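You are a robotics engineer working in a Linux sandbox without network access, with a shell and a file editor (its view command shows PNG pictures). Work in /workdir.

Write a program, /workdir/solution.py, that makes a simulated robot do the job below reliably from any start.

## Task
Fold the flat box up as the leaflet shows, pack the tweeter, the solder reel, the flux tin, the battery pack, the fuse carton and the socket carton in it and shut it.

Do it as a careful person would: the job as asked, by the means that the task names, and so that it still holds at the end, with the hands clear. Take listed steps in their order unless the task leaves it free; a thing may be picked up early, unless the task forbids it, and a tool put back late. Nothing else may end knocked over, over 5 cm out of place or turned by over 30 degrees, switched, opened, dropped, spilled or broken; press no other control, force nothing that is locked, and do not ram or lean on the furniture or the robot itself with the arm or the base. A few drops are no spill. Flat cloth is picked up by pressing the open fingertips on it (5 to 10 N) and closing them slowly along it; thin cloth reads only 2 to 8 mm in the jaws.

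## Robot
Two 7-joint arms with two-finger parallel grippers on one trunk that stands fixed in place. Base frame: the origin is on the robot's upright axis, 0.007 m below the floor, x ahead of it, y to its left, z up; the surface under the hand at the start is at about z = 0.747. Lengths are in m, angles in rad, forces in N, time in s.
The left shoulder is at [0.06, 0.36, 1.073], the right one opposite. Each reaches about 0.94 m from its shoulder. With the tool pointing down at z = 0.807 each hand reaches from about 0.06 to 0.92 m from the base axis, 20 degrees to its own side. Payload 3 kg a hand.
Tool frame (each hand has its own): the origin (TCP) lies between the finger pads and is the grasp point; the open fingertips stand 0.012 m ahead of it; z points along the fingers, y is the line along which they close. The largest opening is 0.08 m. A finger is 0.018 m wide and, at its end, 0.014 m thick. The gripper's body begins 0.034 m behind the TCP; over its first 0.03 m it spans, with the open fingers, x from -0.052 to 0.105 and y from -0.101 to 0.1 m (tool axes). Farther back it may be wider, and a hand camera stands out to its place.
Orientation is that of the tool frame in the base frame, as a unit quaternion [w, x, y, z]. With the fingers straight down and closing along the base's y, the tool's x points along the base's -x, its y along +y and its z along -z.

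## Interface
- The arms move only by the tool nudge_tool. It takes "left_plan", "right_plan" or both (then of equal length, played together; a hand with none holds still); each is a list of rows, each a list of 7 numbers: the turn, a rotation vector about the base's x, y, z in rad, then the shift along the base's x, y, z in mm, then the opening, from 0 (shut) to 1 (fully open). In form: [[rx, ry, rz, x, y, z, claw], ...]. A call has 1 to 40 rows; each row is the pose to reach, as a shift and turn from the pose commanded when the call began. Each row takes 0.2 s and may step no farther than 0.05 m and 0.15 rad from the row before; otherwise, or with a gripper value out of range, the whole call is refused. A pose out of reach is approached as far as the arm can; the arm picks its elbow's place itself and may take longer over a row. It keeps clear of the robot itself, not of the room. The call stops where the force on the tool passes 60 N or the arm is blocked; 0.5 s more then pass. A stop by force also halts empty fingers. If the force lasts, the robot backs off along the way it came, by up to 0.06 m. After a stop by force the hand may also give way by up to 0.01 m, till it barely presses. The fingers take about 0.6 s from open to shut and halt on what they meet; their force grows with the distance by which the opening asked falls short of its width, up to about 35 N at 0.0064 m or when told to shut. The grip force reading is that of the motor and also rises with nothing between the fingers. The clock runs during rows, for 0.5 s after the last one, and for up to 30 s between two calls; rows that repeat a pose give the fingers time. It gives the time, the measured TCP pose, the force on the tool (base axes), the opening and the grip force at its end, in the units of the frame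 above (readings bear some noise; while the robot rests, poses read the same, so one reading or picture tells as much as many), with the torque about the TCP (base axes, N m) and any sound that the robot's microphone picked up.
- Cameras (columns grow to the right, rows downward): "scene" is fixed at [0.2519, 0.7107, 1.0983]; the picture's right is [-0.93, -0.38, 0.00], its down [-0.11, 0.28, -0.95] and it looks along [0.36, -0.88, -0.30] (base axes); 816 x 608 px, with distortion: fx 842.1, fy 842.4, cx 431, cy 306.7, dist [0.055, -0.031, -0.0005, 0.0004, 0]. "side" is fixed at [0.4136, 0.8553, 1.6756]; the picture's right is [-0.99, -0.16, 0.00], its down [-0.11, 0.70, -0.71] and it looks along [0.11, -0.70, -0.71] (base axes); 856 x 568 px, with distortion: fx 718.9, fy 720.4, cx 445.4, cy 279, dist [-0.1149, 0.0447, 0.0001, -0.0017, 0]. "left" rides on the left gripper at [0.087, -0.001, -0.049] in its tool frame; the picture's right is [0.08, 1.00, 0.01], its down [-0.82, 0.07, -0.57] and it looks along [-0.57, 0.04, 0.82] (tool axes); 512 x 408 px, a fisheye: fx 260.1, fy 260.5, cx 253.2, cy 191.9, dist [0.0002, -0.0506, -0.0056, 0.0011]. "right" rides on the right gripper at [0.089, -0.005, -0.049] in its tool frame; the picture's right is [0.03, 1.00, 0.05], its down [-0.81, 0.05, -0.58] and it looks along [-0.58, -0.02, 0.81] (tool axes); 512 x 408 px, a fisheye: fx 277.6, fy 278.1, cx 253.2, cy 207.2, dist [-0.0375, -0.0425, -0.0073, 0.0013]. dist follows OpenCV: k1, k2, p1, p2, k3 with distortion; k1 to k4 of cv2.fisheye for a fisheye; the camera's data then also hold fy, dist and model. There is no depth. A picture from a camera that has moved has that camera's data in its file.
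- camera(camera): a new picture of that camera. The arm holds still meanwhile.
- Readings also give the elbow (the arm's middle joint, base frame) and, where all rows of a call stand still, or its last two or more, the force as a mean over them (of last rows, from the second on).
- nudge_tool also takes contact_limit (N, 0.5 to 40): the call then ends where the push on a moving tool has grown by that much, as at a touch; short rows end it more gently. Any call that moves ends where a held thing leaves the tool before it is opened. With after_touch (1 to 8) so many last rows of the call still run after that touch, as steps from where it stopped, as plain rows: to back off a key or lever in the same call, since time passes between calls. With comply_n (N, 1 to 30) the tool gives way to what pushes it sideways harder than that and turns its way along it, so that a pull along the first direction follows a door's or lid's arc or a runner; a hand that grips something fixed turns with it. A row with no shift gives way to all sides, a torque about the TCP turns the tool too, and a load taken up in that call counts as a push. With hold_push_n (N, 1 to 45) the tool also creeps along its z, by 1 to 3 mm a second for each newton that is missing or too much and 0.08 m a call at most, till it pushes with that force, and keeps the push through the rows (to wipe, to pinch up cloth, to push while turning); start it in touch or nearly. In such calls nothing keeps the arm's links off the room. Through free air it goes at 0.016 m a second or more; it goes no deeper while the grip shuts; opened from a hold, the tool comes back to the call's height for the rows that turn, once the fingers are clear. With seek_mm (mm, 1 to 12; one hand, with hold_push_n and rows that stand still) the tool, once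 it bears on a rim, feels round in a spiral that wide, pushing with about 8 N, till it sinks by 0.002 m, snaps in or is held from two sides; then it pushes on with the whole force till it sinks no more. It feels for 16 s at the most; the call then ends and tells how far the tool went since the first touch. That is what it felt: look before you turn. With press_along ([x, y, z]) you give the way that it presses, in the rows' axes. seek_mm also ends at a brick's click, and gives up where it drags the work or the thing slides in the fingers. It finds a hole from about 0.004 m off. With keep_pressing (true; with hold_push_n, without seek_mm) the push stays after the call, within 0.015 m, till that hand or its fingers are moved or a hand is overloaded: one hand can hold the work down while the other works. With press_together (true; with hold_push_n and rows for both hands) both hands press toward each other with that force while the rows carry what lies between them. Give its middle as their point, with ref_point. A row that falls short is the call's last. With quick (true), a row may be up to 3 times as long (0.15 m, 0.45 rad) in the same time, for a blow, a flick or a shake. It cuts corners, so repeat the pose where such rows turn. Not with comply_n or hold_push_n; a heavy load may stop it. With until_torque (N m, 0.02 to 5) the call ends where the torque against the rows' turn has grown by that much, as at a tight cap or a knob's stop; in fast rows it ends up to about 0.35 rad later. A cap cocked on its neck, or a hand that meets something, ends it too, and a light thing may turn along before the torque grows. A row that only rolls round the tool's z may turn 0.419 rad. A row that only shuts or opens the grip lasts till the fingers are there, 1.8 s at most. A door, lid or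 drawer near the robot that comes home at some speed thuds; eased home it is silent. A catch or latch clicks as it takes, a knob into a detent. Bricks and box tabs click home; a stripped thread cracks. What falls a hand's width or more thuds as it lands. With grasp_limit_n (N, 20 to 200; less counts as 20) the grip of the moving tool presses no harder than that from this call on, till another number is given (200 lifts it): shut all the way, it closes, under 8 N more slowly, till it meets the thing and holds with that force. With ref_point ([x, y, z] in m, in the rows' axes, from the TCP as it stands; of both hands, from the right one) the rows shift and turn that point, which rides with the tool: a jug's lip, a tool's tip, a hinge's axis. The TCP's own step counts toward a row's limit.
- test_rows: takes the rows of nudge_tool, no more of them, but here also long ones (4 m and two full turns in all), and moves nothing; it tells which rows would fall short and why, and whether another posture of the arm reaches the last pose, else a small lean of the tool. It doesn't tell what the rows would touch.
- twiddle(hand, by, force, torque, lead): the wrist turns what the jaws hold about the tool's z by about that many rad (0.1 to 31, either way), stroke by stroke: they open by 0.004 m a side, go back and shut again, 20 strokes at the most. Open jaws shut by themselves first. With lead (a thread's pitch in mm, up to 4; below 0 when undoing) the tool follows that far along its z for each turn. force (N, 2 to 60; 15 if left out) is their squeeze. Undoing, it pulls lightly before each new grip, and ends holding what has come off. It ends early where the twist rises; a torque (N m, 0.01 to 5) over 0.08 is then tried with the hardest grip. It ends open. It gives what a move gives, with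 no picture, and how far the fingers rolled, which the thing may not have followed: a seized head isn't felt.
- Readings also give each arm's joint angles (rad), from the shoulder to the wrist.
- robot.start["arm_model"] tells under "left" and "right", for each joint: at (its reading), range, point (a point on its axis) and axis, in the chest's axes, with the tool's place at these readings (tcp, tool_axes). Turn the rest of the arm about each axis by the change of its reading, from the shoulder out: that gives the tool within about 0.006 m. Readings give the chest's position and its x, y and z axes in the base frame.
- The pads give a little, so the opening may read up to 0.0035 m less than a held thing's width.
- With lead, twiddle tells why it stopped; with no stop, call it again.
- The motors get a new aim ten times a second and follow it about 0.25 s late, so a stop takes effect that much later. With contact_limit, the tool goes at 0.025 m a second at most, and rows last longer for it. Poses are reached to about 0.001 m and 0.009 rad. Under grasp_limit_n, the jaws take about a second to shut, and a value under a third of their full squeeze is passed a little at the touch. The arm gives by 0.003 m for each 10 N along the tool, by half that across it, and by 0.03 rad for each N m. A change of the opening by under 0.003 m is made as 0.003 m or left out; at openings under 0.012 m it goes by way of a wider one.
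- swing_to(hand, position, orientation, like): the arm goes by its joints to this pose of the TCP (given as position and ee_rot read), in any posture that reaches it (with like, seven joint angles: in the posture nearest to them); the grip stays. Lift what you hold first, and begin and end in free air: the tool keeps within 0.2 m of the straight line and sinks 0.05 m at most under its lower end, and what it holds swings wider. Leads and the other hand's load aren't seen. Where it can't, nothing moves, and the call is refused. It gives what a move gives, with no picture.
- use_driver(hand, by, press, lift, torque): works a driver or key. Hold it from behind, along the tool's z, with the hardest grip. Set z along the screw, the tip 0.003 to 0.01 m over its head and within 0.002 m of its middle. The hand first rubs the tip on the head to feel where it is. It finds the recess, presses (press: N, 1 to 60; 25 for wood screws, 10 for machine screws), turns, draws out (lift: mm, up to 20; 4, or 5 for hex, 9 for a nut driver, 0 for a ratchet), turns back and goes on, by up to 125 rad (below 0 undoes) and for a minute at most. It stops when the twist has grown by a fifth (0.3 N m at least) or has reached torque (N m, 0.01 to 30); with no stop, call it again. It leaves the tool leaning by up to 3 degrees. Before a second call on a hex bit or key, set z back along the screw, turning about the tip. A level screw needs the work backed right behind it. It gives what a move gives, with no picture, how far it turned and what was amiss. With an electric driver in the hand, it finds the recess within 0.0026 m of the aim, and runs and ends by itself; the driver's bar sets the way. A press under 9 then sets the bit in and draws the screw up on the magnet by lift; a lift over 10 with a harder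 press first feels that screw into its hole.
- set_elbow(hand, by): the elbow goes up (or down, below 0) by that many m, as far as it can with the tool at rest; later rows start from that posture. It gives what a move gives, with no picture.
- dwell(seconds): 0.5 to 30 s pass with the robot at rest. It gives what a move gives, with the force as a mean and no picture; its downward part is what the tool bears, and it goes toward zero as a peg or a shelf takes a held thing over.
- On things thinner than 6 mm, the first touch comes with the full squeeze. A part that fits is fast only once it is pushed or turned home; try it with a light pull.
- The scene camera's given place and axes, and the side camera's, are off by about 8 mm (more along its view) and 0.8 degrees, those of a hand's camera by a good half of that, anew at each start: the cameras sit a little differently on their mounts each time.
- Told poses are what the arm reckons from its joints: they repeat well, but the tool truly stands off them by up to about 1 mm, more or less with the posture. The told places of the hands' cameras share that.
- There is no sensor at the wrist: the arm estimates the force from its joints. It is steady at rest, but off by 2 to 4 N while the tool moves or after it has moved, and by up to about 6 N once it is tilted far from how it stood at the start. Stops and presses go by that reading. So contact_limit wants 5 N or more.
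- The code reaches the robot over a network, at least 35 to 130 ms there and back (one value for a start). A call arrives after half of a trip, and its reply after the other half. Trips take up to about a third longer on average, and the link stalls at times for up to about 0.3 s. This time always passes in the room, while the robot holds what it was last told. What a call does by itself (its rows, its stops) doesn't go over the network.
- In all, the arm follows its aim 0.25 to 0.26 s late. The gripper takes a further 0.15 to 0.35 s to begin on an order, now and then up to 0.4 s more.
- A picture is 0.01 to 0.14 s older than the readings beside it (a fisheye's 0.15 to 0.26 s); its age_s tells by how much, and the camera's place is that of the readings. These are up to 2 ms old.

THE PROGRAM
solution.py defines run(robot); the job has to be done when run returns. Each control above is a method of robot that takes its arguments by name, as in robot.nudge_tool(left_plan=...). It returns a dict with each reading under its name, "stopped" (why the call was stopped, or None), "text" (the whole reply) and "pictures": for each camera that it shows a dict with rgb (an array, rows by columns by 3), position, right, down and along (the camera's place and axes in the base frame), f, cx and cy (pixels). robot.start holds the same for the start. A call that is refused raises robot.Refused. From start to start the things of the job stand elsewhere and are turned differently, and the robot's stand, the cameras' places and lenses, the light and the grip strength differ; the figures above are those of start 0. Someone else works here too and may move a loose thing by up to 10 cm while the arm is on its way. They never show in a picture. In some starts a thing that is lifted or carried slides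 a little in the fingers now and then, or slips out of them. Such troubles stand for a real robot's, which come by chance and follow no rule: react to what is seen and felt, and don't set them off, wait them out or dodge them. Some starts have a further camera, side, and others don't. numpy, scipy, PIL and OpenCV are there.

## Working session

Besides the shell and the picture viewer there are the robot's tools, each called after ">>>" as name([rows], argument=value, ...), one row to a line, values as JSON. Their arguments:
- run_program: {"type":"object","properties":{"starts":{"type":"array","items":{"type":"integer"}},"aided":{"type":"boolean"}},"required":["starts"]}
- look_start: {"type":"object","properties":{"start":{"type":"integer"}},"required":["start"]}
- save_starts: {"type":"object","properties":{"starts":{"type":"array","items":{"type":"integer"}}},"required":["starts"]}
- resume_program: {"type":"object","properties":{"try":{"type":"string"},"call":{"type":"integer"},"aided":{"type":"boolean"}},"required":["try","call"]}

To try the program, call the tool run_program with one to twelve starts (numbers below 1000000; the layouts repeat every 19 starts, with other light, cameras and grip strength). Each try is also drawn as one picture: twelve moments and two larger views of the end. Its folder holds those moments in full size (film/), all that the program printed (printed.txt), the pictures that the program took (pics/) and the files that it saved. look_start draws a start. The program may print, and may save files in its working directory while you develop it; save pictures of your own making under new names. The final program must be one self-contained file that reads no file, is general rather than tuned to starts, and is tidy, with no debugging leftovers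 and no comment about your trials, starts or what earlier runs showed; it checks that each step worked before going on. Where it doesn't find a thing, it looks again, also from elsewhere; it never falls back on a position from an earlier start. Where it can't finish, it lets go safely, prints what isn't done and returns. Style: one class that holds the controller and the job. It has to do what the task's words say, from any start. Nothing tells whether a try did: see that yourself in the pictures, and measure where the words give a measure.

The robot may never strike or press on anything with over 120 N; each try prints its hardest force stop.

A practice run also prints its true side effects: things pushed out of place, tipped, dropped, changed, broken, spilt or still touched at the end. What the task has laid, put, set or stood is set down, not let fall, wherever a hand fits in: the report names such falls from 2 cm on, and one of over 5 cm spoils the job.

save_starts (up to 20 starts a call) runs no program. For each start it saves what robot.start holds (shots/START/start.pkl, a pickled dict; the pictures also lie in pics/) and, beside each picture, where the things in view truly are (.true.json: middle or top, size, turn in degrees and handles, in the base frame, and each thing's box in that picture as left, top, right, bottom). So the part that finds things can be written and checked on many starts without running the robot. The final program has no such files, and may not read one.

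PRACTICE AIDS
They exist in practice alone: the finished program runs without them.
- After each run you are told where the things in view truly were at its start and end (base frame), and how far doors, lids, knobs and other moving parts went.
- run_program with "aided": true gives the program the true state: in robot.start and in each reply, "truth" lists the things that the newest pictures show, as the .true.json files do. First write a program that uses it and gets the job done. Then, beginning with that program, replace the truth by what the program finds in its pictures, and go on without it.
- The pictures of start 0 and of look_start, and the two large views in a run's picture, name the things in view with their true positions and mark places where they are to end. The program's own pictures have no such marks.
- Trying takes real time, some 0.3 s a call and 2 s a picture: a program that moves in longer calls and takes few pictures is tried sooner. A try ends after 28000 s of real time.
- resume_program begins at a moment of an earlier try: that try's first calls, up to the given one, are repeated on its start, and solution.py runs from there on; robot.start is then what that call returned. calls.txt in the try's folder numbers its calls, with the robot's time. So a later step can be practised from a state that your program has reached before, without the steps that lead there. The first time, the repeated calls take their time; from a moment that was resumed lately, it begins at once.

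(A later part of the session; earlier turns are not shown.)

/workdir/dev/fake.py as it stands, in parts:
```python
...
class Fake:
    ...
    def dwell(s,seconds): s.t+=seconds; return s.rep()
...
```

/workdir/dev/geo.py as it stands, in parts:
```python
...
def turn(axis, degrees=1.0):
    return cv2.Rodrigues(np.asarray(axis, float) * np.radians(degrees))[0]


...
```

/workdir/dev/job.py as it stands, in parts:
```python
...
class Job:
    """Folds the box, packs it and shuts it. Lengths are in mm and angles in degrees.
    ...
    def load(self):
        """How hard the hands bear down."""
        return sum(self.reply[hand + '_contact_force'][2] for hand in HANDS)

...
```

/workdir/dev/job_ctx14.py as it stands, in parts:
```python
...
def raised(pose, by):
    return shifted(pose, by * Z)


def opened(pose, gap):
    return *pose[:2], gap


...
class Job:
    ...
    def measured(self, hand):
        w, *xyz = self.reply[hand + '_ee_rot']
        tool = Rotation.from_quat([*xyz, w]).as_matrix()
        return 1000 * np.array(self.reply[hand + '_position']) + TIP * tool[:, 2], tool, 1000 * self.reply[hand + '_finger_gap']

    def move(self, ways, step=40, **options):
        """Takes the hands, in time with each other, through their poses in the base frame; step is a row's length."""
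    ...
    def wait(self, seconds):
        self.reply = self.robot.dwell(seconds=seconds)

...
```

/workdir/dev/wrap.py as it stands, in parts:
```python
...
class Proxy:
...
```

```bash
cd /workdir/dev; cat cv.py; ls ../runs/122_start44/pics | grep -v json | tr '\n' ' ' | cut -c1-600; python - <<'E'
import pickle,numpy as np,sys
sys.path.insert(0,'.')
from job import *
np.set_printoptions(precision=1,suppress=True)
for r,cs in (('122_start44',('c122','c532','c535','c680','c684')),('122_start31',('c1092',))):
  for c in cs:
    try: D=pickle.load(open(f'../runs/{r}/{c}.pkl','rb'))
    except Exception as e: print(e); continue
    for n,t in D['T'].items():
        if 'fuse' in n or 'jack' in n or 'socket' in n: print(c,n,t.get('centre'),t.get('size'),t.get('yaw'),t.get('tilt'))
    print({k:(v[0],v[1]) for k,v in D['parts'].items() if 'carton' in k})
E
```

```text
# cv.py word run/N ... : close-ups at or just after call N
import sys,pickle,numpy as np,cv2,os
ims=[]
for a in sys.argv[2:]:
    r,n=a.split('/'); n=int(n)
    while not os.path.exists(f'/workdir/runs/{r}/c{n}.pkl'): n+=1
    D=pickle.load(open(f'/workdir/runs/{r}/c{n}.pkl','rb'))
    I=np.float32(D['views'][0]['rgb']); ims.append(np.uint8(np.clip(I*(255 if I.max()<2 else 1),0,255))[...,::-1]); w=sys.argv[1]
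    print(r,n,{k[:4]:(np.round(p[0]).tolist(),np.round(p[1]).tolist()) for k,p in D['parts'].items() if w in k},[(k[:4],t['centre'],t['yaw'],t['tilt']) for k,t in D['T'].items() if w in k and k in D['parts']])
n=min(len(ims),3)
while len(ims)%n: ims.append(ims[0]*0)
cv2.imwrite('a.png',np.vstack([np.hstack(ims[i:i+n]) for i in range(0,len(ims),n)]))
000_left.png 000_right.png 000_scene.png 000_side.png 003_left.png 004_right.png 008_left.png 009_right.png 019_left.png 020_right.png 072_right.png 076_left.png 083_right.png 087_left.png 090_left.png 097_right.png 1002_right.png 1006_left.png 1007_right.png 1009_left.png 100_left.png 1010_right.png 1013_left.png 1014_right.png 101_right.png 1020_left.png 1022_left.png 1023_right.png 1025_left.png 1026_right.png 1029_left.png 1030_right.png 1033_left.png 1034_right.png 1039_left.png 1040_right.png 1045_left.png 1046_right.png 1050_left.png 1051_right.png 1053_left.png 1054_right.png 1058_left
c122 fuse carton [0.471, 0.292, 0.759] [0.044, 0.029, 0.018] -41.0 0
c122 socket carton [0.631, -0.309, 0.76] [0.051, 0.034, 0.02] 160.0 0
c122 green jack plug [0.526, 0.465, 0.756] [0.014, 0.014, 0.076] -179.0 90
c122 blue jack plug [0.578, 0.417, 0.756] [0.014, 0.014, 0.076] 144.0 90
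c122 yellow jack plug [0.43, 0.523, 0.756] [0.014, 0.014, 0.076] -166.0 90
c122 red jack plug [0.489, 0.568, 0.756] [0.014, 0.014, 0.076] 159.0 90
{'fuse carton': (array([471. , 293.7, 749.6, 140. ]), array([45. , 28.7, 17.2])), 'socket carton': (array([ 632.6, -310.1,  749.6,  158. ]), array([51.3, 34.2, 21.4]))}
c532 fuse carton [0.472, 0.239, 0.759] [0.044, 0.029, 0.018] -45.0 0
c532 socket carton [0.631, -0.309, 0.76] [0.051, 0.034, 0.02] 160.0 0
c532 green jack plug [0.526, 0.465, 0.756] [0.014, 0.014, 0.076] -179.0 90
c532 blue jack plug [0.578, 0.417, 0.756] [0.014, 0.014, 0.076] 144.0 90
c532 yellow jack plug [0.43, 0.523, 0.756] [0.014, 0.014, 0.076] -166.0 90
c532 red jack plug [0.489, 0.568, 0.756] [0.014, 0.014, 0.076] 159.0 90
{'fuse carton': (array([474.1, 292.2, 749.6, 136. ]), array([43.9, 28. , 16.8])), 'socket carton': (array([ 632.6, -310.1,  749.6,  158. ]), array([51.3, 34.2, 21.4]))}
c535 fuse carton [0.472, 0.239, 0.759] [0.044, 0.029, 0.018] -45.0 0
c535 socket carton [0.631, -0.309, 0.76] [0.051, 0.034, 0.02] 160.0 0
c535 green jack plug [0.526, 0.465, 0.756] [0.014, 0.014, 0.076] -179.0 90
c535 blue jack plug [0.578, 0.417, 0.756] [0.014, 0.014, 0.076] 144.0 90
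c535 yellow jack plug [0.43, 0.523, 0.756] [0.014, 0.014, 0.076] -166.0 90
c535 red jack plug [0.489, 0.568, 0.756] [0.014, 0.014, 0.076] 159.0 90
{'fuse carton': (array([473.7, 238. , 749.6, 136. ]), array([44.7, 28.5, 17.1])), 'socket carton': (array([ 632.6, -310.1,  749.6,  158. ]), array([51.3, 34.2, 21.4]))}
c680 fuse carton [0.485, 0.209, 0.883] [0.044, 0.029, 0.018] -16.0 3
c680 socket carton [0.631, -0.309, 0.76] [0.051, 0.034, 0.02] 160.0 0
c680 green jack plug [0.526, 0.465, 0.756] [0.014, 0.014, 0.076] -179.0 90
c680 blue jack plug [0.578, 0.417, 0.756] [0.014, 0.014, 0.076] 144.0 90
c680 yellow jack plug [0.43, 0.523, 0.756] [0.014, 0.014, 0.076] -166.0 90
c680 red jack plug [0.489, 0.568, 0.756] [0.014, 0.014, 0.076] 159.0 90
{'fuse carton': (array([474.2, 239.1, 749.6, 134. ]), array([44.3, 28.3, 17. ])), 'socket carton': (array([ 632.6, -310.1,  749.6,  158. ]), array([51.3, 34.2, 21.4]))}
c684 fuse carton [0.436, 0.316, 1.003] [0.044, 0.029, 0.018] 0.0 2
c684 socket carton [0.631, -0.309, 0.76] [0.051, 0.034, 0.02] 160.0 0
c684 green jack plug [0.526, 0.465, 0.756] [0.014, 0.014, 0.076] -179.0 90
c684 blue jack plug [0.578, 0.417, 0.756] [0.014, 0.014, 0.076] 144.0 90
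c684 yellow jack plug [0.43, 0.523, 0.756] [0.014, 0.014, 0.076] -166.0 90
c684 red jack plug [0.489, 0.568, 0.756] [0.014, 0.014, 0.076] 159.0 90
{'socket carton': (array([ 632.6, -310.1,  749.6,  158. ]), array([51.3, 34.2, 21.4])), 'fuse carton': (array([476.7, -90.7, 749.6, 159.7]), array([56, 56, 23]))}
c1092 fuse carton [0.399, 0.068, 0.751] [0.043, 0.028, 0.018] 177.0 0
c1092 socket carton [0.758, 0.228, 0.749] [0.048, 0.032, 0.02] 170.0 0
c1092 red jack plug [0.438, 0.4, 0.746] [0.014, 0.014, 0.076] 174.0 90
c1092 green jack plug [0.498, 0.383, 0.746] [0.014, 0.014, 0.076] -141.0 90
c1092 yellow jack plug [0.357, 0.368, 0.746] [0.014, 0.014, 0.076] 135.0 90
c1092 blue jack plug [0.576, 0.398, 0.746] [0.014, 0.014, 0.076] 142.0 90
{'fuse carton': (array([402.9,  67.6, 739.4, 180. ]), array([41.9, 26.7, 16. ])), 'socket carton': (array([760.1, 231.1, 739.4, 170. ]), array([49.4, 32.9, 20.6]))}
```

```bash
cd /workdir/dev; python cv.py fuse 122_start44/535 122_start44/680 122_start44/684 >/dev/null
```

```text
/workdir/dev/cv.py:8: RuntimeWarning: invalid value encountered in cast
  I=np.float32(D['views'][0]['rgb']); ims.append(np.uint8(np.clip(I*(255 if I.max()<2 else 1),0,255))[...,::-1]); w=sys.argv[1]
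```

View /workdir/dev/a.png

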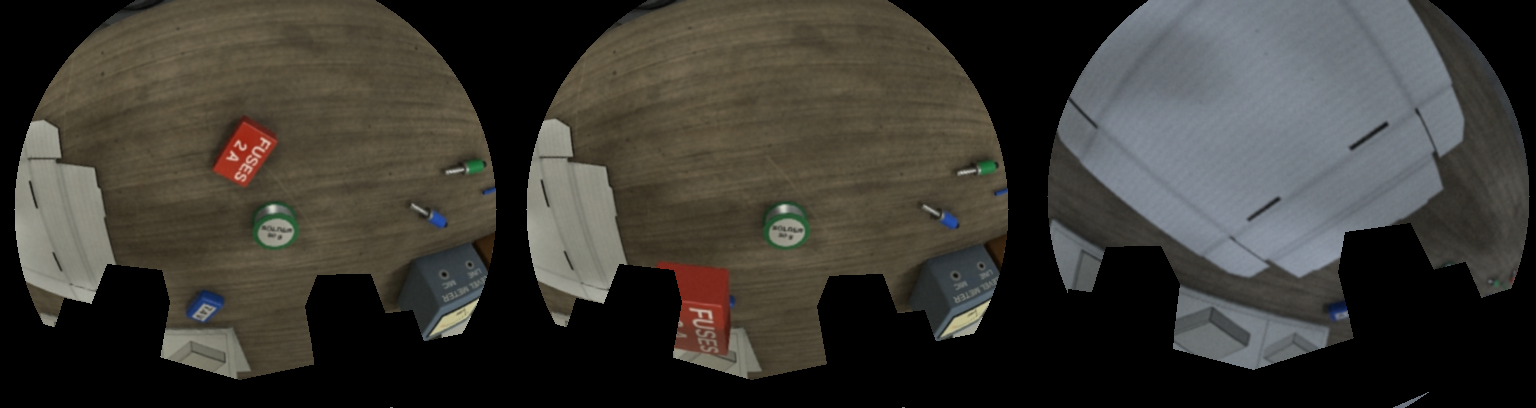

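```bash
cd /workdir/dev; cat > ../solution.py <<'E'
import sys; sys.path.insert(0,'/workdir/dev')
from wrap import *
def run(robot):
    st,call,width=('122_start31/c1092',1095,32.9) if robot.start['clock']>1800 else ('122_start44/c535',538,28.5)
    robot.start.setdefault('arm_model',pickle.load(open('/workdir/shots/0/start.pkl','rb'))['arm_model'])
    j=Job(robot); j.bench=np.array([300,-900,740,180.]); hand='left'
    pose, widest = j.aim[hand], width + 1.5
    n=0
    for it in range(70):
        with suppress(RuntimeError):
            j.move({hand: [opened(raised(pose, 1.5), widest + 11), opened(pose, widest + 4)] * 10}, grasp_limit_n=200)
        j.wait(.7)
        g0=gap = j.measured(hand)[2]; f0=j.reply[hand + '_gripper_force']
        gap -= np.floor(gap - widest + .6)
        try: j.move({hand: [opened(pose, gap)] * 3 + [opened(raised(pose, 3), gap)] * 2})
        except RuntimeError as e: print(e)
        force = j.reply[hand + '_gripper_force']; g1=j.measured(hand)[2]; t=j.reply['text']
        j.wait(.5)
        print('%d w%.2f g0=%.2f f0=%.2f ask=%.2f got=%.2f f=%.2f | %.2f %.2f'%(it,widest,g0,f0,gap,g1,force,j.measured(hand)[2],j.reply[hand + '_gripper_force']),'crack' in t+j.reply['text'] or '')
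        if force>5: break
        widest = min(widest, gap + force / 4)
E
```

```text
(no output)
```

>>> resume_program(try="122_start31", call=1095, aided=true)

```text
start 31: the program ran to its end; ended at 2953 s after 280 calls; force stops 1, the hardest at 60 N; side effects: sp jacks broken; picture: runs/123_start31/film.png
truly, at the start (base frame, m): flat box middle [0.527, -0.051, 0.741], turned 174.0 degrees; tweeter middle [0.691, -0.343, 0.75], turned 4.0 degrees; flat box inside top [0.526, -0.052, 0.742], turned 174.0 degrees; solder reel middle [0.399, -0.419, 0.749], turned -60.0 degrees; flux tin middle [0.443, 0.271, 0.749], turned -109.0 degrees; battery pack middle [0.52, -0.442, 0.748], turned -2.0 degrees; fuse carton middle [0.712, 0.135, 0.748], turned 166.0 degrees; socket carton middle [0.501, 0.164, 0.749], turned -160.0 degrees; flat box inner wall middle [0.543, 0.104, 0.741], turned to 0.0 degrees (shut 90.0, open 0.0); flat box wall top middle [0.54, 0.079, 0.741], turned to -0.0 degrees (shut 90.0, open 0.0); flat box front wall middle [0.538, 0.053, 0.741], turned to -0.0 degrees (shut 90.0, open 0.0); flat box right front ear middle [0.42, 0.068, 0.741], turned to -0.0 degrees (shut 90.0, open 0.0); flat box lid flap middle [0.495, -0.347, 0.741], turned to 0.0 degrees (shut 90.0, open 0.0); flat box left front ear middle [0.656, 0.043, 0.741], turned to -0.0 degrees (shut 90.0, open 0.0); flat box left lid wing middle [0.613, -0.267, 0.741], turned to 0.0 degrees (shut 90.0, open 0.0); flat box lid middle [0.505, -0.253, 0.741], turned to 0.0 degrees (shut 90.0, open 0.0)
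truly, at the end (base frame, m): flat box middle [0.457, 0.042, 0.741], turned 177.0 degrees; tweeter middle [0.455, 0.001, 0.753], turned 2.0 degrees; flat box inside top [0.457, 0.04, 0.742], turned 177.0 degrees; solder reel middle [0.503, 0.002, 0.752], turned -88.0 degrees; flux tin middle [0.404, 0.005, 0.752], turned -71.0 degrees; battery pack middle [0.457, 0.065, 0.751], turned -3.0 degrees; fuse carton middle [0.399, 0.068, 0.751], turned 177.0 degrees; socket carton middle [0.757, 0.23, 0.749], turned 170.0 degrees; flat box lid flap middle [0.442, -0.232, 0.785], turned to 94.4 degrees (shut 90.0, open 0.0); blue jack plug middle [0.576, 0.398, 0.746], turned 142.0 degrees; flat box left front ear middle [0.529, 0.116, 0.763], turned to 89.6 degrees (shut 90.0, open 0.0); flat box left side middle [0.553, 0.036, 0.763], turned to 89.5 degrees (shut 90.0, open 0.0); flat box lid middle [0.446, -0.16, 0.756], turned to 3.8 degrees (shut 90.0, open 0.0); flat box left lid wing middle [0.548, -0.167, 0.77], turned to 54.4 degrees (shut 90.0, open 0.0); flat box right lid wing middle [0.344, -0.156, 0.77], turned to 52.9 degrees (shut 90.0, open 0.0); green jack plug middle [0.498, 0.383, 0.746], turned -141.0 degrees
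truly, parts that move: flat box inner wall turns from 90 (shut) to 0 (open) degrees: 0 at the start, 0 to 105.4 on the way, 88.1 at the end; flat box wall top turns from 90 (shut) to 0 (open) degrees: -0 at the start, -0 to 98.5 on the way, 91 at the end; flat box front wall turns from 90 (shut) to 0 (open) degrees: -0 at the start, -0 to 93.2 on the way, 89.4 at the end; flat box right front ear turns from 90 (shut) to 0 (open) degrees: -0 at the start, -14.1 to 138.7 on the way, 89.6 at the end; flat box lid flap turns from 90 (shut) to 0 (open) degrees: 0 at the start, 0 to 160.1 on the way, 94.4 at the end; flat box left front ear turns from 90 (shut) to 0 (open) degrees: -0 at the start, -18.5 to 139.2 on the way, 89.6 at the end; flat box left lid wing turns from 90 (shut) to 0 (open) degrees: 0 at the start, 0 to 103.1 on the way, 54.4 at the end; flat box lid turns from 90 (shut) to 0 (open) degrees: 0 at the start, 0 to 10.9 on the way, 3.8 at the end
0=0.10 ask=32.50 got=32.30 f=0.10 | 32.30 0.00 
34 w32.12 g0=36.50 f0=0.10 ask=32.50 got=32.30 f=0.20 | 32.30 0.20 
35 w32.12 g0=36.60 f0=0.00 ask=31.60 got=31.80 f=1.50 | 31.80 1.70 
36 w31.98 g0=35.70 f0=0.10 ask=31.70 got=31.80 f=1.20 | 32.00 1.80 
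37 w31.98 g0=36.20 f0=0.00 ask=32.20 got=32.20 f=0.40 | 32.20 0.60 
38 w31.98 g0=36.20 f0=0.10 ask=32.20 got=32.20 f=1.30 | 32.20 0.30 
39 w31.98 g0=35.70 f0=0.00 ask=31.70 got=32.00 f=2.40 | 32.00 1.80 
40 w31.98 g0=36.30 f0=0.10 ask=32.30 got=32.30 f=0.10 | 32.30 0.00 
41 w31.98 g0=36.30 f0=0.10 ask=32.30 got=32.30 f=0.00 | 32.30 0.00 
42 w31.98 g0=35.80 f0=0.10 ask=31.80 got=32.20 f=2.10 | 32.20 1.90 
43 w31.98 g0=36.30 f0=0.10 ask=32.30 got=32.30 f=0.10 | 32.30 0.10 
44 w31.98 g0=36.50 f0=0.00 ask=31.50 got=31.80 f=2.60 | 31.80 2.30 
45 w31.98 g0=36.50 f0=0.00 ask=31.50 got=31.80 f=2.70 | 31.80 2.80 
46 w31.98 g0=35.70 f0=0.00 ask=31.70 got=32.20 f=2.70 | 32.20 2.20 
47 w31.98 g0=36.50 f0=0.00 ask=31.50 got=31.80 f=2.40 | 31.80 3.00 
48 w31.98 g0=36.00 f0=0.00 ask=32.00 got=32.20 f=1.80 | 32.20 1.60 
49 w31.98 g0=36.00 f0=0.00 ask=32.00 got=32.20 f=1.10 | 32.20 1.90 
50 w31.98 g0=36.30 f0=0.00 ask=32.30 got=32.30 f=0.00 | 32.30 0.00 
51 w31.98 g0=35.70 f0=0.10 ask=31.70 got=32.20 f=2.70 | 32.20 3.20 
52 w31.98 g0=36.00 f0=0.10 ask=32.00 got=32.20 f=0.80 | 32.20 0.90 
53 w31.98 g0=35.70 f0=0.00 ask=31.70 got=32.20 f=3.20 | 32.20 3.10 
54 w31.98 g0=36.30 f0=0.10 ask=32.30 got=32.30 f=0.10 | 32.30 0.10 
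55 w31.98 g0=36.20 f0=0.10 ask=32.20 got=32.20 f=0.50 | 32.20 0.30 
56 w31.98 g0=36.30 f0=0.10 ask=32.30 got=32.30 f=0.00 | 32.30 0.10 
57 w31.98 g0=35.80 f0=0.10 ask=31.80 got=32.20 f=1.70 | 32.20 2.30 
58 w31.98 g0=36.30 f0=0.20 ask=32.30 got=32.30 f=0.00 | 32.30 0.10 
59 w31.98 g0=36.50 f0=0.10 ask=31.50 got=31.80 f=1.80 | 31.80 2.50 
60 w31.95 g0=36.00 f0=0.20 ask=32.00 got=32.20 f=1.20 | 32.20 1.50 
61 w31.95 g0=35.50 f0=0.00 ask=31.50 got=32.00 f=2.80 | 32.00 3.00 
62 w31.95 g0=35.50 f0=0.10 ask=31.50 got=32.00 f=3.00 | 32.00 3.00 
63 w31.95 g0=35.70 f0=0.00 ask=31.70 got=32.20 f=2.90 | 32.20 2.30 
64 w31.95 g0=36.00 f0=0.00 ask=32.00 got=32.20 f=1.70 | 32.20 1.30 
65 w31.95 g0=36.20 f0=0.00 ask=32.20 got=32.20 f=0.40 | 32.20 0.00 
66 w31.95 g0=35.50 f0=0.00 ask=31.50 got=31.20 f=0.00 | 31.20 0.20 True
67 w31.50 g0=35.70 f0=0.10 ask=31.70 got=31.70 f=0.10 | 31.70 0.10 
68 w31.50 g0=35.80 f0=0.10 ask=31.80 got=31.80 f=0.00 | 31.80 0.20 
69 w31.50 g0=35.40 f0=0.00 ask=31.40 got=31.40 f=0.00 | 31.40 0.10
```

```bash
cd /workdir/dev; head -34 ../runs/123_start31/printed.txt | cut -d' ' -f2,3,5,6,7 | tr '\n' ';'; grep -n 'gap\|force' ../runs/122_start31/calls.txt | head -3; awk '$1>=1096 && $1<=1190 && /:496/' ../runs/122_start31/log.txt | wc -l
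```

```text
w34.40 g0=38.40 ask=34.40 got=34.40 f=0.10;w34.40 g0=38.40 ask=34.40 got=34.40 f=0.00;w34.40 g0=37.90 ask=33.90 got=33.90 f=0.00;w33.90 g0=38.40 ask=33.40 got=33.40 f=0.00;w33.40 g0=37.40 ask=33.40 got=33.40 f=0.10;w33.40 g0=37.40 ask=33.40 got=33.40 f=0.10;w33.40 g0=37.80 ask=33.80 got=33.80 f=0.00;w33.40 g0=37.10 ask=33.10 got=33.30 f=0.00;w33.10 g0=37.00 ask=33.00 got=33.00 f=0.00;w33.00 g0=36.60 ask=32.60 got=32.60 f=0.00;w32.60 g0=36.60 ask=32.60 got=32.60 f=0.10;w32.60 g0=36.30 ask=32.30 got=32.30 f=0.20;w32.35 g0=36.20 ask=32.20 got=32.20 f=0.70;w32.35 g0=36.50 ask=32.50 got=32.30 f=0.00;w32.35 g0=36.20 ask=32.20 got=32.20 f=0.70;w32.35 g0=36.00 ask=32.00 got=32.20 f=1.10;w32.27 g0=36.60 ask=32.60 got=32.60 f=0.10;w32.27 g0=36.60 ask=32.60 got=32.60 f=0.10;w32.27 g0=36.20 ask=32.20 got=32.20 f=0.40;w32.27 g0=36.20 ask=32.20 got=32.20 f=0.30;w32.27 g0=36.60 ask=32.60 got=32.60 f=0.00;w32.27 g0=36.30 ask=32.30 got=32.30 f=0.00;w32.27 g0=36.00 ask=32.00 got=32.20 f=1.10;w32.27 g0=36.20 ask=32.20 got=32.20 f=0.20;w32.25 g0=36.00 ask=32.00 got=32.20 f=1.40;w32.25 g0=35.80 ask=31.80 got=32.20 f=1.60;w32.20 g0=36.50 ask=32.50 got=32.30 f=0.10;w32.20 g0=36.50 ask=32.50 got=32.30 f=0.10;w32.20 g0=35.80 ask=31.80 got=32.20 f=1.30;w32.12 g0=35.70 ask=31.70 got=32.20 f=2.00;w32.12 g0=36.50 ask=32.50 got=32.50 f=0.10;w32.12 g0=36.50 ask=32.50 got=32.50 f=0.00;w32.12 g0=36.50 ask=32.50 got=32.50 f=0.00;w32.12 g0=36.50 ask=32.50 got=32.30 f=0.10;31
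```

```bash
cd /workdir/dev; cat > ../solution.py <<'E'
import sys; sys.path.insert(0,'/workdir/dev')
from wrap import *
def run(robot):
    print(robot.start['left_finger_gap'],robot.start['left_gripper_force'])
    for k in range(3):
        r=robot.dwell(seconds=.5); print(r['left_finger_gap'],r['left_gripper_force'])
E
ls -la ../runs/122_start44/ | grep -v pkl | head -20; sed -n '668,678p' ../runs/122_start44/calls.txt
```

```text
total 51144
drwxr-xr-x   4 agent agent    4096 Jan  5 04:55 .
drwxr-xr-x 185 agent agent    4096 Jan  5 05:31 ..
-rw-r--r--   1 agent agent   29117 Jan  1  1970 calls.txt
drwxr-xr-x   2 agent agent    4096 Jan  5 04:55 film
-rw-r--r--   1 agent agent 1328245 Jan  1  1970 film.png
-rw-r--r--   1 agent agent  187188 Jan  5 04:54 joints.txt
-rw-r--r--   1 agent agent   67515 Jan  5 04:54 log.txt
drwxr-xr-x   2 agent agent   20480 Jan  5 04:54 pics
-rw-r--r--   1 agent agent     647 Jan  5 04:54 printed.txt
-rw-r--r--   1 agent agent     220 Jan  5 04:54 rep.txt
-rw-r--r--   1 agent agent     214 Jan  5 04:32 solution.py
668 1595.5 s nudge_tool
669 1596.7 s dwell
670 1598.7 s nudge_tool
671 1603.7 s nudge_tool
672 1605.0 s dwell
673 1606.9 s nudge_tool
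674 1612.2 s nudge_tool
675 1613.4 s dwell
676 1614.8 s nudge_tool
677 1618.0 s nudge_tool
678 1619.3 s nudge_tool
```

>>> resume_program(try="122_start44", call=673)

```text
start 44: the program ran to its end; ended at 1610 s after 3 calls; force stops 0; side effects: sp fuses is still touched; picture: runs/124_start44/film.png
truly, at the start (base frame, m): flat box middle [0.477, -0.091, 0.751], turned 160.0 degrees; tweeter middle [0.518, -0.49, 0.761], turned -19.0 degrees; flat box inside top [0.476, -0.092, 0.753], turned 160.0 degrees; solder reel middle [0.521, 0.14, 0.759], turned 51.0 degrees; flux tin middle [0.355, -0.452, 0.758], turned -35.0 degrees; battery pack middle [0.656, 0.144, 0.758], turned -45.0 degrees; fuse carton middle [0.471, 0.292, 0.759], turned -41.0 degrees; socket carton middle [0.631, -0.309, 0.76], turned 160.0 degrees; flat box inner wall middle [0.53, 0.055, 0.751], turned to 0.0 degrees (shut 90.0, open 0.0); flat box wall top middle [0.522, 0.032, 0.751], turned to -0.0 degrees (shut 90.0, open 0.0); flat box left lid wing middle [0.508, -0.322, 0.751], turned to 0.0 degrees (shut 90.0, open 0.0); flat box front wall middle [0.513, 0.007, 0.751], turned to -0.0 degrees (shut 90.0, open 0.0); flat box right front ear middle [0.402, 0.051, 0.751], turned to -0.0 degrees (shut 90.0, open 0.0); flat box lid flap middle [0.374, -0.37, 0.751], turned to 0.0 degrees (shut 90.0, open 0.0); flat box lid middle [0.406, -0.281, 0.751], turned to -0.0 degrees (shut 90.0, open 0.0); flat box left back ear middle [0.552, -0.229, 0.751], turned to 0.0 degrees (shut 90.0, open 0.0)
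truly, at the end (base frame, m): flat box middle [0.477, -0.091, 0.751], turned 160.0 degrees; tweeter middle [0.518, -0.49, 0.761], turned -19.0 degrees; flat box inside top [0.476, -0.093, 0.753], turned 160.0 degrees; solder reel middle [0.547, 0.249, 0.759], turned 68.0 degrees; flux tin middle [0.56, -0.414, 0.758], turned -27.0 degrees; battery pack middle [0.656, 0.144, 0.758], turned -45.0 degrees; fuse carton middle [0.474, 0.241, 0.762], turned -46.0 degrees; socket carton middle [0.631, -0.309, 0.76], turned 160.0 degrees; flat box inner wall middle [0.531, 0.055, 0.751], turned to -0.0 degrees (shut 90.0, open 0.0); flat box right front ear middle [0.402, 0.05, 0.751], turned to 0.0 degrees (shut 90.0, open 0.0); blue jack plug middle [0.578, 0.417, 0.756], turned 144.0 degrees; flat box wall top middle [0.522, 0.031, 0.751], turned to 0.0 degrees (shut 90.0, open 0.0); flat box front wall middle [0.513, 0.007, 0.751], turned to -0.0 degrees (shut 90.0, open 0.0); green jack plug middle [0.526, 0.465, 0.756], turned -179.0 degrees; flat box lid middle [0.406, -0.282, 0.751], turned to 0.0 degrees (shut 90.0, open 0.0); flat box lid flap middle [0.374, -0.371, 0.751], turned to 0.0 degrees (shut 90.0, open 0.0)
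truly, parts that move: flat box inner wall turns from 90 (shut) to 0 (open) degrees: 0 at the start, 0 to 0 on the way, -0 at the end; flat box wall top turns from 90 (shut) to 0 (open) degrees: -0 at the start, -0 to -0 on the way, 0 at the end; flat box left lid wing turns from 90 (shut) to 0 (open) degrees: 0 at the start, 0 to 0 on the way, 0 at the end; flat box front wall turns from 90 (shut) to 0 (open) degrees: -0 at the start, -0 to -0 on the way, -0 at the end; flat box right front ear turns from 90 (shut) to 0 (open) degrees: -0 at the start, -0 to -0 on the way, 0 at the end; flat box lid flap turns from 90 (shut) to 0 (open) degrees: 0 at the start, 0 to 0 on the way, 0 at the end; flat box lid turns from 90 (shut) to 0 (open) degrees: -0 at the start, -0 to -0 on the way, 0 at the end; flat box left back ear turns from 90 (shut) to 0 (open) degrees: 0 at the start, 0 to 0 on the way, 0 at the end
0.029 0.2
0.029 0.1
0.029 0.2
0.029 0.5
```

>>> resume_program(try="122_start31", call=1185)

```text
start 31: the program ran to its end; ended at 2535 s after 3 calls; force stops 0; side effects: sp jacks is still touched; picture: runs/125_start31/film.png
truly, at the start (base frame, m): flat box middle [0.527, -0.051, 0.741], turned 174.0 degrees; tweeter middle [0.691, -0.343, 0.75], turned 4.0 degrees; flat box inside top [0.526, -0.052, 0.742], turned 174.0 degrees; solder reel middle [0.399, -0.419, 0.749], turned -60.0 degrees; flux tin middle [0.443, 0.271, 0.749], turned -109.0 degrees; battery pack middle [0.52, -0.442, 0.748], turned -2.0 degrees; fuse carton middle [0.712, 0.135, 0.748], turned 166.0 degrees; socket carton middle [0.501, 0.164, 0.749], turned -160.0 degrees; flat box inner wall middle [0.543, 0.104, 0.741], turned to 0.0 degrees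 (shut 90.0, open 0.0); flat box wall top middle [0.54, 0.079, 0.741], turned to -0.0 degrees (shut 90.0, open 0.0); flat box front wall middle [0.538, 0.053, 0.741], turned to -0.0 degrees (shut 90.0, open 0.0); flat box right front ear middle [0.42, 0.068, 0.741], turned to -0.0 degrees (shut 90.0, open 0.0); flat box lid flap middle [0.495, -0.347, 0.741], turned to 0.0 degrees (shut 90.0, open 0.0); flat box left front ear middle [0.656, 0.043, 0.741], turned to -0.0 degrees (shut 90.0, open 0.0); flat box left lid wing middle [0.613, -0.267, 0.741], turned to 0.0 degrees (shut 90.0, open 0.0); flat box lid middle [0.505, -0.253, 0.741], turned to 0.0 degrees (shut 90.0, open 0.0)
truly, at the end (base frame, m): flat box middle [0.457, 0.042, 0.741], turned 177.0 degrees; tweeter middle [0.455, 0.001, 0.753], turned 2.0 degrees; flat box inside top [0.457, 0.04, 0.742], turned 177.0 degrees; solder reel middle [0.503, 0.002, 0.752], turned -88.0 degrees; flux tin middle [0.404, 0.005, 0.752], turned -71.0 degrees; battery pack middle [0.457, 0.065, 0.751], turned -3.0 degrees; fuse carton middle [0.399, 0.068, 0.751], turned 177.0 degrees; socket carton middle [0.758, 0.23, 0.752], turned 170.0 degrees; flat box lid flap middle [0.442, -0.232, 0.785], turned to 94.4 degrees (shut 90.0, open 0.0); blue jack plug middle [0.576, 0.398, 0.746], turned 142.0 degrees; flat box left side middle [0.553, 0.036, 0.763], turned to 89.5 degrees (shut 90.0, open 0.0); flat box lid middle [0.446, -0.16, 0.756], turned to 3.8 degrees (shut 90.0, open 0.0); flat box left lid wing middle [0.548, -0.167, 0.77], turned to 54.4 degrees (shut 90.0, open 0.0); green jack plug middle [0.498, 0.383, 0.746], turned -141.0 degrees; flat box right lid wing middle [0.344, -0.156, 0.77], turned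 to 52.9 degrees (shut 90.0, open 0.0); flat box front wall middle [0.461, 0.123, 0.763], turned to 89.4 degrees (shut 90.0, open 0.0)
truly, parts that move: flat box inner wall turns from 90 (shut) to 0 (open) degrees: 0 at the start, 0 to 0 on the way, 0 at the end; flat box wall top turns from 90 (shut) to 0 (open) degrees: -0 at the start, -0 to -0 on the way, -0 at the end; flat box front wall turns from 90 (shut) to 0 (open) degrees: -0 at the start, -0 to 89.4 on the way, 89.4 at the end; flat box right front ear turns from 90 (shut) to 0 (open) degrees: -0 at the start, -0 to -0 on the way, -0 at the end; flat box lid flap turns from 90 (shut) to 0 (open) degrees: 0 at the start, 0 to 94.4 on the way, 94.4 at the end; flat box left front ear turns from 90 (shut) to 0 (open) degrees: -0 at the start, -0 to 89.6 on the way, 89.6 at the end; flat box left lid wing turns from 90 (shut) to 0 (open) degrees: 0 at the start, 0 to 54.4 on the way, 54.4 at the end; flat box lid turns from 90 (shut) to 0 (open) degrees: 0 at the start, 0 to 3.8 on the way, 3.8 at the end
0.0322 1.2
0.0322 1.7
0.0322 2.0
0.0322 1.6
```

>>> resume_program(try="122_start31", call=1187)

```text
start 31: the program ran to its end; ended at 2541 s after 3 calls; force stops 0; side effects: none; picture: runs/126_start31/film.png
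truly, at the start (base frame, m): flat box middle [0.527, -0.051, 0.741], turned 174.0 degrees; tweeter middle [0.691, -0.343, 0.75], turned 4.0 degrees; flat box inside top [0.526, -0.052, 0.742], turned 174.0 degrees; solder reel middle [0.399, -0.419, 0.749], turned -60.0 degrees; flux tin middle [0.443, 0.271, 0.749], turned -109.0 degrees; battery pack middle [0.52, -0.442, 0.748], turned -2.0 degrees; fuse carton middle [0.712, 0.135, 0.748], turned 166.0 degrees; socket carton middle [0.501, 0.164, 0.749], turned -160.0 degrees; flat box inner wall middle [0.543, 0.104, 0.741], turned to 0.0 degrees (shut 90.0, open 0.0); flat box wall top middle [0.54, 0.079, 0.741], turned to -0.0 degrees (shut 90.0, open 0.0); flat box front wall middle [0.538, 0.053, 0.741], turned to -0.0 degrees (shut 90.0, open 0.0); flat box right front ear middle [0.42, 0.068, 0.741], turned to -0.0 degrees (shut 90.0, open 0.0); flat box lid flap middle [0.495, -0.347, 0.741], turned to 0.0 degrees (shut 90.0, open 0.0); flat box left front ear middle [0.656, 0.043, 0.741], turned to -0.0 degrees (shut 90.0, open 0.0); flat box left lid wing middle [0.613, -0.267, 0.741], turned to 0.0 degrees (shut 90.0, open 0.0); flat box lid middle [0.505, -0.253, 0.741], turned to 0.0 degrees (shut 90.0, open 0.0)
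truly, at the end (base frame, m): flat box middle [0.457, 0.042, 0.741], turned 177.0 degrees; tweeter middle [0.455, 0.001, 0.753], turned 2.0 degrees; flat box inside top [0.457, 0.04, 0.742], turned 177.0 degrees; solder reel middle [0.503, 0.002, 0.752], turned -88.0 degrees; flux tin middle [0.404, 0.005, 0.752], turned -71.0 degrees; battery pack middle [0.457, 0.065, 0.751], turned -3.0 degrees; fuse carton middle [0.399, 0.068, 0.751], turned 177.0 degrees; socket carton middle [0.758, 0.23, 0.749], turned 170.0 degrees; flat box lid flap middle [0.442, -0.232, 0.785], turned to 94.4 degrees (shut 90.0, open 0.0); blue jack plug middle [0.576, 0.398, 0.746], turned 142.0 degrees; flat box left side middle [0.553, 0.036, 0.763], turned to 89.5 degrees (shut 90.0, open 0.0); flat box lid middle [0.446, -0.16, 0.756], turned to 3.8 degrees (shut 90.0, open 0.0); flat box left lid wing middle [0.548, -0.167, 0.77], turned to 54.4 degrees (shut 90.0, open 0.0); green jack plug middle [0.498, 0.383, 0.746], turned -141.0 degrees; flat box right lid wing middle [0.344, -0.156, 0.77], turned to 52.9 degrees (shut 90.0, open 0.0); flat box front wall middle [0.461, 0.123, 0.763], turned to 89.4 degrees (shut 90.0, open 0.0)
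truly, parts that move: flat box inner wall turns from 90 (shut) to 0 (open) degrees: 0 at the start, 0 to 0 on the way, 0 at the end; flat box wall top turns from 90 (shut) to 0 (open) degrees: -0 at the start, -0 to -0 on the way, -0 at the end; flat box front wall turns from 90 (shut) to 0 (open) degrees: -0 at the start, -0 to 89.4 on the way, 89.4 at the end; flat box right front ear turns from 90 (shut) to 0 (open) degrees: -0 at the start, -0 to -0 on the way, -0 at the end; flat box lid flap turns from 90 (shut) to 0 (open) degrees: 0 at the start, 0 to 94.4 on the way, 94.4 at the end; flat box left front ear turns from 90 (shut) to 0 (open) degrees: -0 at the start, -0 to -0 on the way, -0 at the end; flat box left lid wing turns from 90 (shut) to 0 (open) degrees: 0 at the start, 0 to 54.4 on the way, 54.4 at the end; flat box lid turns from 90 (shut) to 0 (open) degrees: 0 at the start, 0 to 3.8 on the way, 3.8 at the end
0.0365 0.0
0.0365 0.1
0.0365 0.0
0.0365 0.0
```

```bash
cd /workdir/dev; cat > ../solution.py <<'E'
import sys; sys.path.insert(0,'/workdir/dev')
from wrap import *
def run(robot):
    robot.start.setdefault('arm_model',pickle.load(open('/workdir/shots/0/start.pkl','rb'))['arm_model'])
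    P=Proxy(robot,0); j=Job(P); j.bench=np.array([300,-900,740,180.]); h='left'
    p=j.aim[h]
    def say(t):
        P.camera(camera='left')
        c=P.T['fuse carton']; m=j.measured(h)
        print(t,'gap %.1f f %.1f'%(m[2],j.reply[h+'_gripper_force']),(np.array(c['centre'])*1000-m[0])@m[1],c['centre'][2],c['tilt'],np.array(j.reply[h+'_contact_force']))
    def go(t,way,*a,**k):
        try: j.move({h:way},*a,**k)
        except RuntimeError as e: print(str(e)[:70])
        say(t)
    print(robot.start['stopped']); say('start')
    f=opened(p,p[2]+10)
    go('open',[f]*3+[raised(f,12)],12,grasp_limit_n=200)
    go('down',[raised(f,-5)],5)
    go('up',[raised(f,12)],5)
    for s in (1,-1):
        r=(f[0]+1*Z,turn(f[1][:,0],12*s)@f[1],f[2])
        go('roll',[f,r],3)
        go('up',[f,raised(f,12)],5)
    go('wide',[raised(opened(f,60),3)]*4)
    go('up',[raised(opened(f,60),12)])
E
```

```text
(no output)
```

>>> resume_program(try="122_start44", call=676, aided=true)

```text
start 44: the program crashed; ended at 1617 s after 2 calls; force stops 0; side effects: sp fuses is still touched; picture: runs/127_start44/film.png
truly, at the start (base frame, m): flat box middle [0.477, -0.091, 0.751], turned 160.0 degrees; tweeter middle [0.518, -0.49, 0.761], turned -19.0 degrees; flat box inside top [0.476, -0.092, 0.753], turned 160.0 degrees; solder reel middle [0.521, 0.14, 0.759], turned 51.0 degrees; flux tin middle [0.355, -0.452, 0.758], turned -35.0 degrees; battery pack middle [0.656, 0.144, 0.758], turned -45.0 degrees; fuse carton middle [0.471, 0.292, 0.759], turned -41.0 degrees; socket carton middle [0.631, -0.309, 0.76], turned 160.0 degrees; flat box inner wall middle [0.53, 0.055, 0.751], turned to 0.0 degrees (shut 90.0, open 0.0); flat box wall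 top middle [0.522, 0.032, 0.751], turned to -0.0 degrees (shut 90.0, open 0.0); flat box left lid wing middle [0.508, -0.322, 0.751], turned to 0.0 degrees (shut 90.0, open 0.0); flat box front wall middle [0.513, 0.007, 0.751], turned to -0.0 degrees (shut 90.0, open 0.0); flat box right front ear middle [0.402, 0.051, 0.751], turned to -0.0 degrees (shut 90.0, open 0.0); flat box lid flap middle [0.374, -0.37, 0.751], turned to 0.0 degrees (shut 90.0, open 0.0); flat box lid middle [0.406, -0.281, 0.751], turned to -0.0 degrees (shut 90.0, open 0.0); flat box left back ear middle [0.552, -0.229, 0.751], turned to 0.0 degrees (shut 90.0, open 0.0)
truly, at the end (base frame, m): flat box middle [0.477, -0.091, 0.751], turned 160.0 degrees; tweeter middle [0.518, -0.49, 0.761], turned -19.0 degrees; flat box inside top [0.476, -0.093, 0.753], turned 160.0 degrees; solder reel middle [0.547, 0.249, 0.759], turned 68.0 degrees; flux tin middle [0.56, -0.414, 0.758], turned -27.0 degrees; battery pack middle [0.656, 0.144, 0.758], turned -45.0 degrees; fuse carton middle [0.47, 0.238, 0.771], turned -46.0 degrees; socket carton middle [0.631, -0.309, 0.76], turned 160.0 degrees; flat box inner wall middle [0.531, 0.055, 0.751], turned to -0.0 degrees (shut 90.0, open 0.0); flat box right front ear middle [0.402, 0.05, 0.751], turned to 0.0 degrees (shut 90.0, open 0.0); blue jack plug middle [0.578, 0.417, 0.756], turned 144.0 degrees; flat box wall top middle [0.522, 0.031, 0.751], turned to 0.0 degrees (shut 90.0, open 0.0); flat box front wall middle [0.513, 0.007, 0.751], turned to -0.0 degrees (shut 90.0, open 0.0); flat box lid middle [0.406, -0.282, 0.751], turned to 0.0 degrees (shut 90.0, open 0.0); flat box lid flap middle [0.374, -0.371, 0.751], turned to 0.0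 degrees (shut 90.0, open 0.0); flat box left lid wing middle [0.508, -0.322, 0.751], turned to 0.0 degrees (shut 90.0, open 0.0)
truly, parts that move: flat box inner wall turns from 90 (shut) to 0 (open) degrees: 0 at the start, 0 to 0 on the way, -0 at the end; flat box wall top turns from 90 (shut) to 0 (open) degrees: -0 at the start, -0 to -0 on the way, 0 at the end; flat box left lid wing turns from 90 (shut) to 0 (open) degrees: 0 at the start, 0 to 0 on the way, 0 at the end; flat box front wall turns from 90 (shut) to 0 (open) degrees: -0 at the start, -0 to -0 on the way, -0 at the end; flat box right front ear turns from 90 (shut) to 0 (open) degrees: -0 at the start, -0 to -0 on the way, 0 at the end; flat box lid flap turns from 90 (shut) to 0 (open) degrees: 0 at the start, 0 to 0 on the way, 0 at the end; flat box lid turns from 90 (shut) to 0 (open) degrees: -0 at the start, -0 to -0 on the way, 0 at the end; flat box left back ear turns from 90 (shut) to 0 (open) degrees: 0 at the start, 0 to 0 on the way, 0 at the end
stopped in row 4 (left hand): the held thing left the tool; the commanded pose is now the measured one
start gap 28.1 f 21.8 [ 1.3 -0.2 -3.2] 0.759 0 [ 1.4 -1.5  0.8]
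Traceback (most recent call last):
  File "solution.py", line 17, in run
    go('open',[f]*3+[raised(f,12)],12,grasp_limit_n=200)
    ~~^^^^^^^^^^^^^^^^^^^^^^^^^^^^^^^^^^^^^^^^^^^^^^^^^^
  File "solution.py", line 12, in go
    try: j.move({h:way},*a,**k)
         ~~~~~~^^^^^^^^^^^^^^^^
  File "/workdir/dev/job.py", line 224, in move
    self.reply = self.robot.nudge_tool(**plans, **options)
                 ~~~~~~~~~~~~~~~~~~~~~^^^^^^^^^^^^^^^^^^^^
  File "/workdir/dev/wrap.py", line 20, in f
    if j is not None and j.box is not None:
                         ^^^^^
AttributeError: 'function' object has no attribute 'box'
```

```bash
cd /workdir/dev; cat > ../solution.py <<'E'
import sys; sys.path.insert(0,'/workdir/dev')
from wrap import *
def run(robot):
    j=Job(robot); j.bench=np.array([300,-900,740,180.]); h='left'; p=j.aim[h]; w=32.
    R=lambda z,g:opened(raised(p,z),w+g)
    j.move({h:[R(0,4)]*5})
    for name,way,k in (('A',[R(1.5,11),R(0,4)]*10,{}),('B',[R(7,11),R(0,4)]*3,dict(contact_limit=40)),('C',[R(7,11),R(0,4),R(1.5,11),R(0,4)]*2,dict(contact_limit=40)),
                       ('D',[R(1.5,17),R(0,4)]*3,{}),('E',[R(1.5,11),R(0,4)]*3,dict(grasp_limit_n=20))):
        out=[];err=[];t=j.reply['clock']
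        for it in range(22):
            with suppress(RuntimeError): j.move({h:way},**{'grasp_limit_n':200,**k})
            j.wait(.7); g=j.measured(h)[2]; ask=g-np.floor(g-w+.5)
            j.move({h:[opened(p,ask)]*4},grasp_limit_n=200); out.append(int(round(g%1*10))%10); err.append(j.measured(h)[2]-ask)
        print(name,'%.1fs'%((j.reply['clock']-t)/22),''.join(map(str,out)),'%.1f %.1f'%(min(err),max(err)))
E
```

```text
(no output)
```

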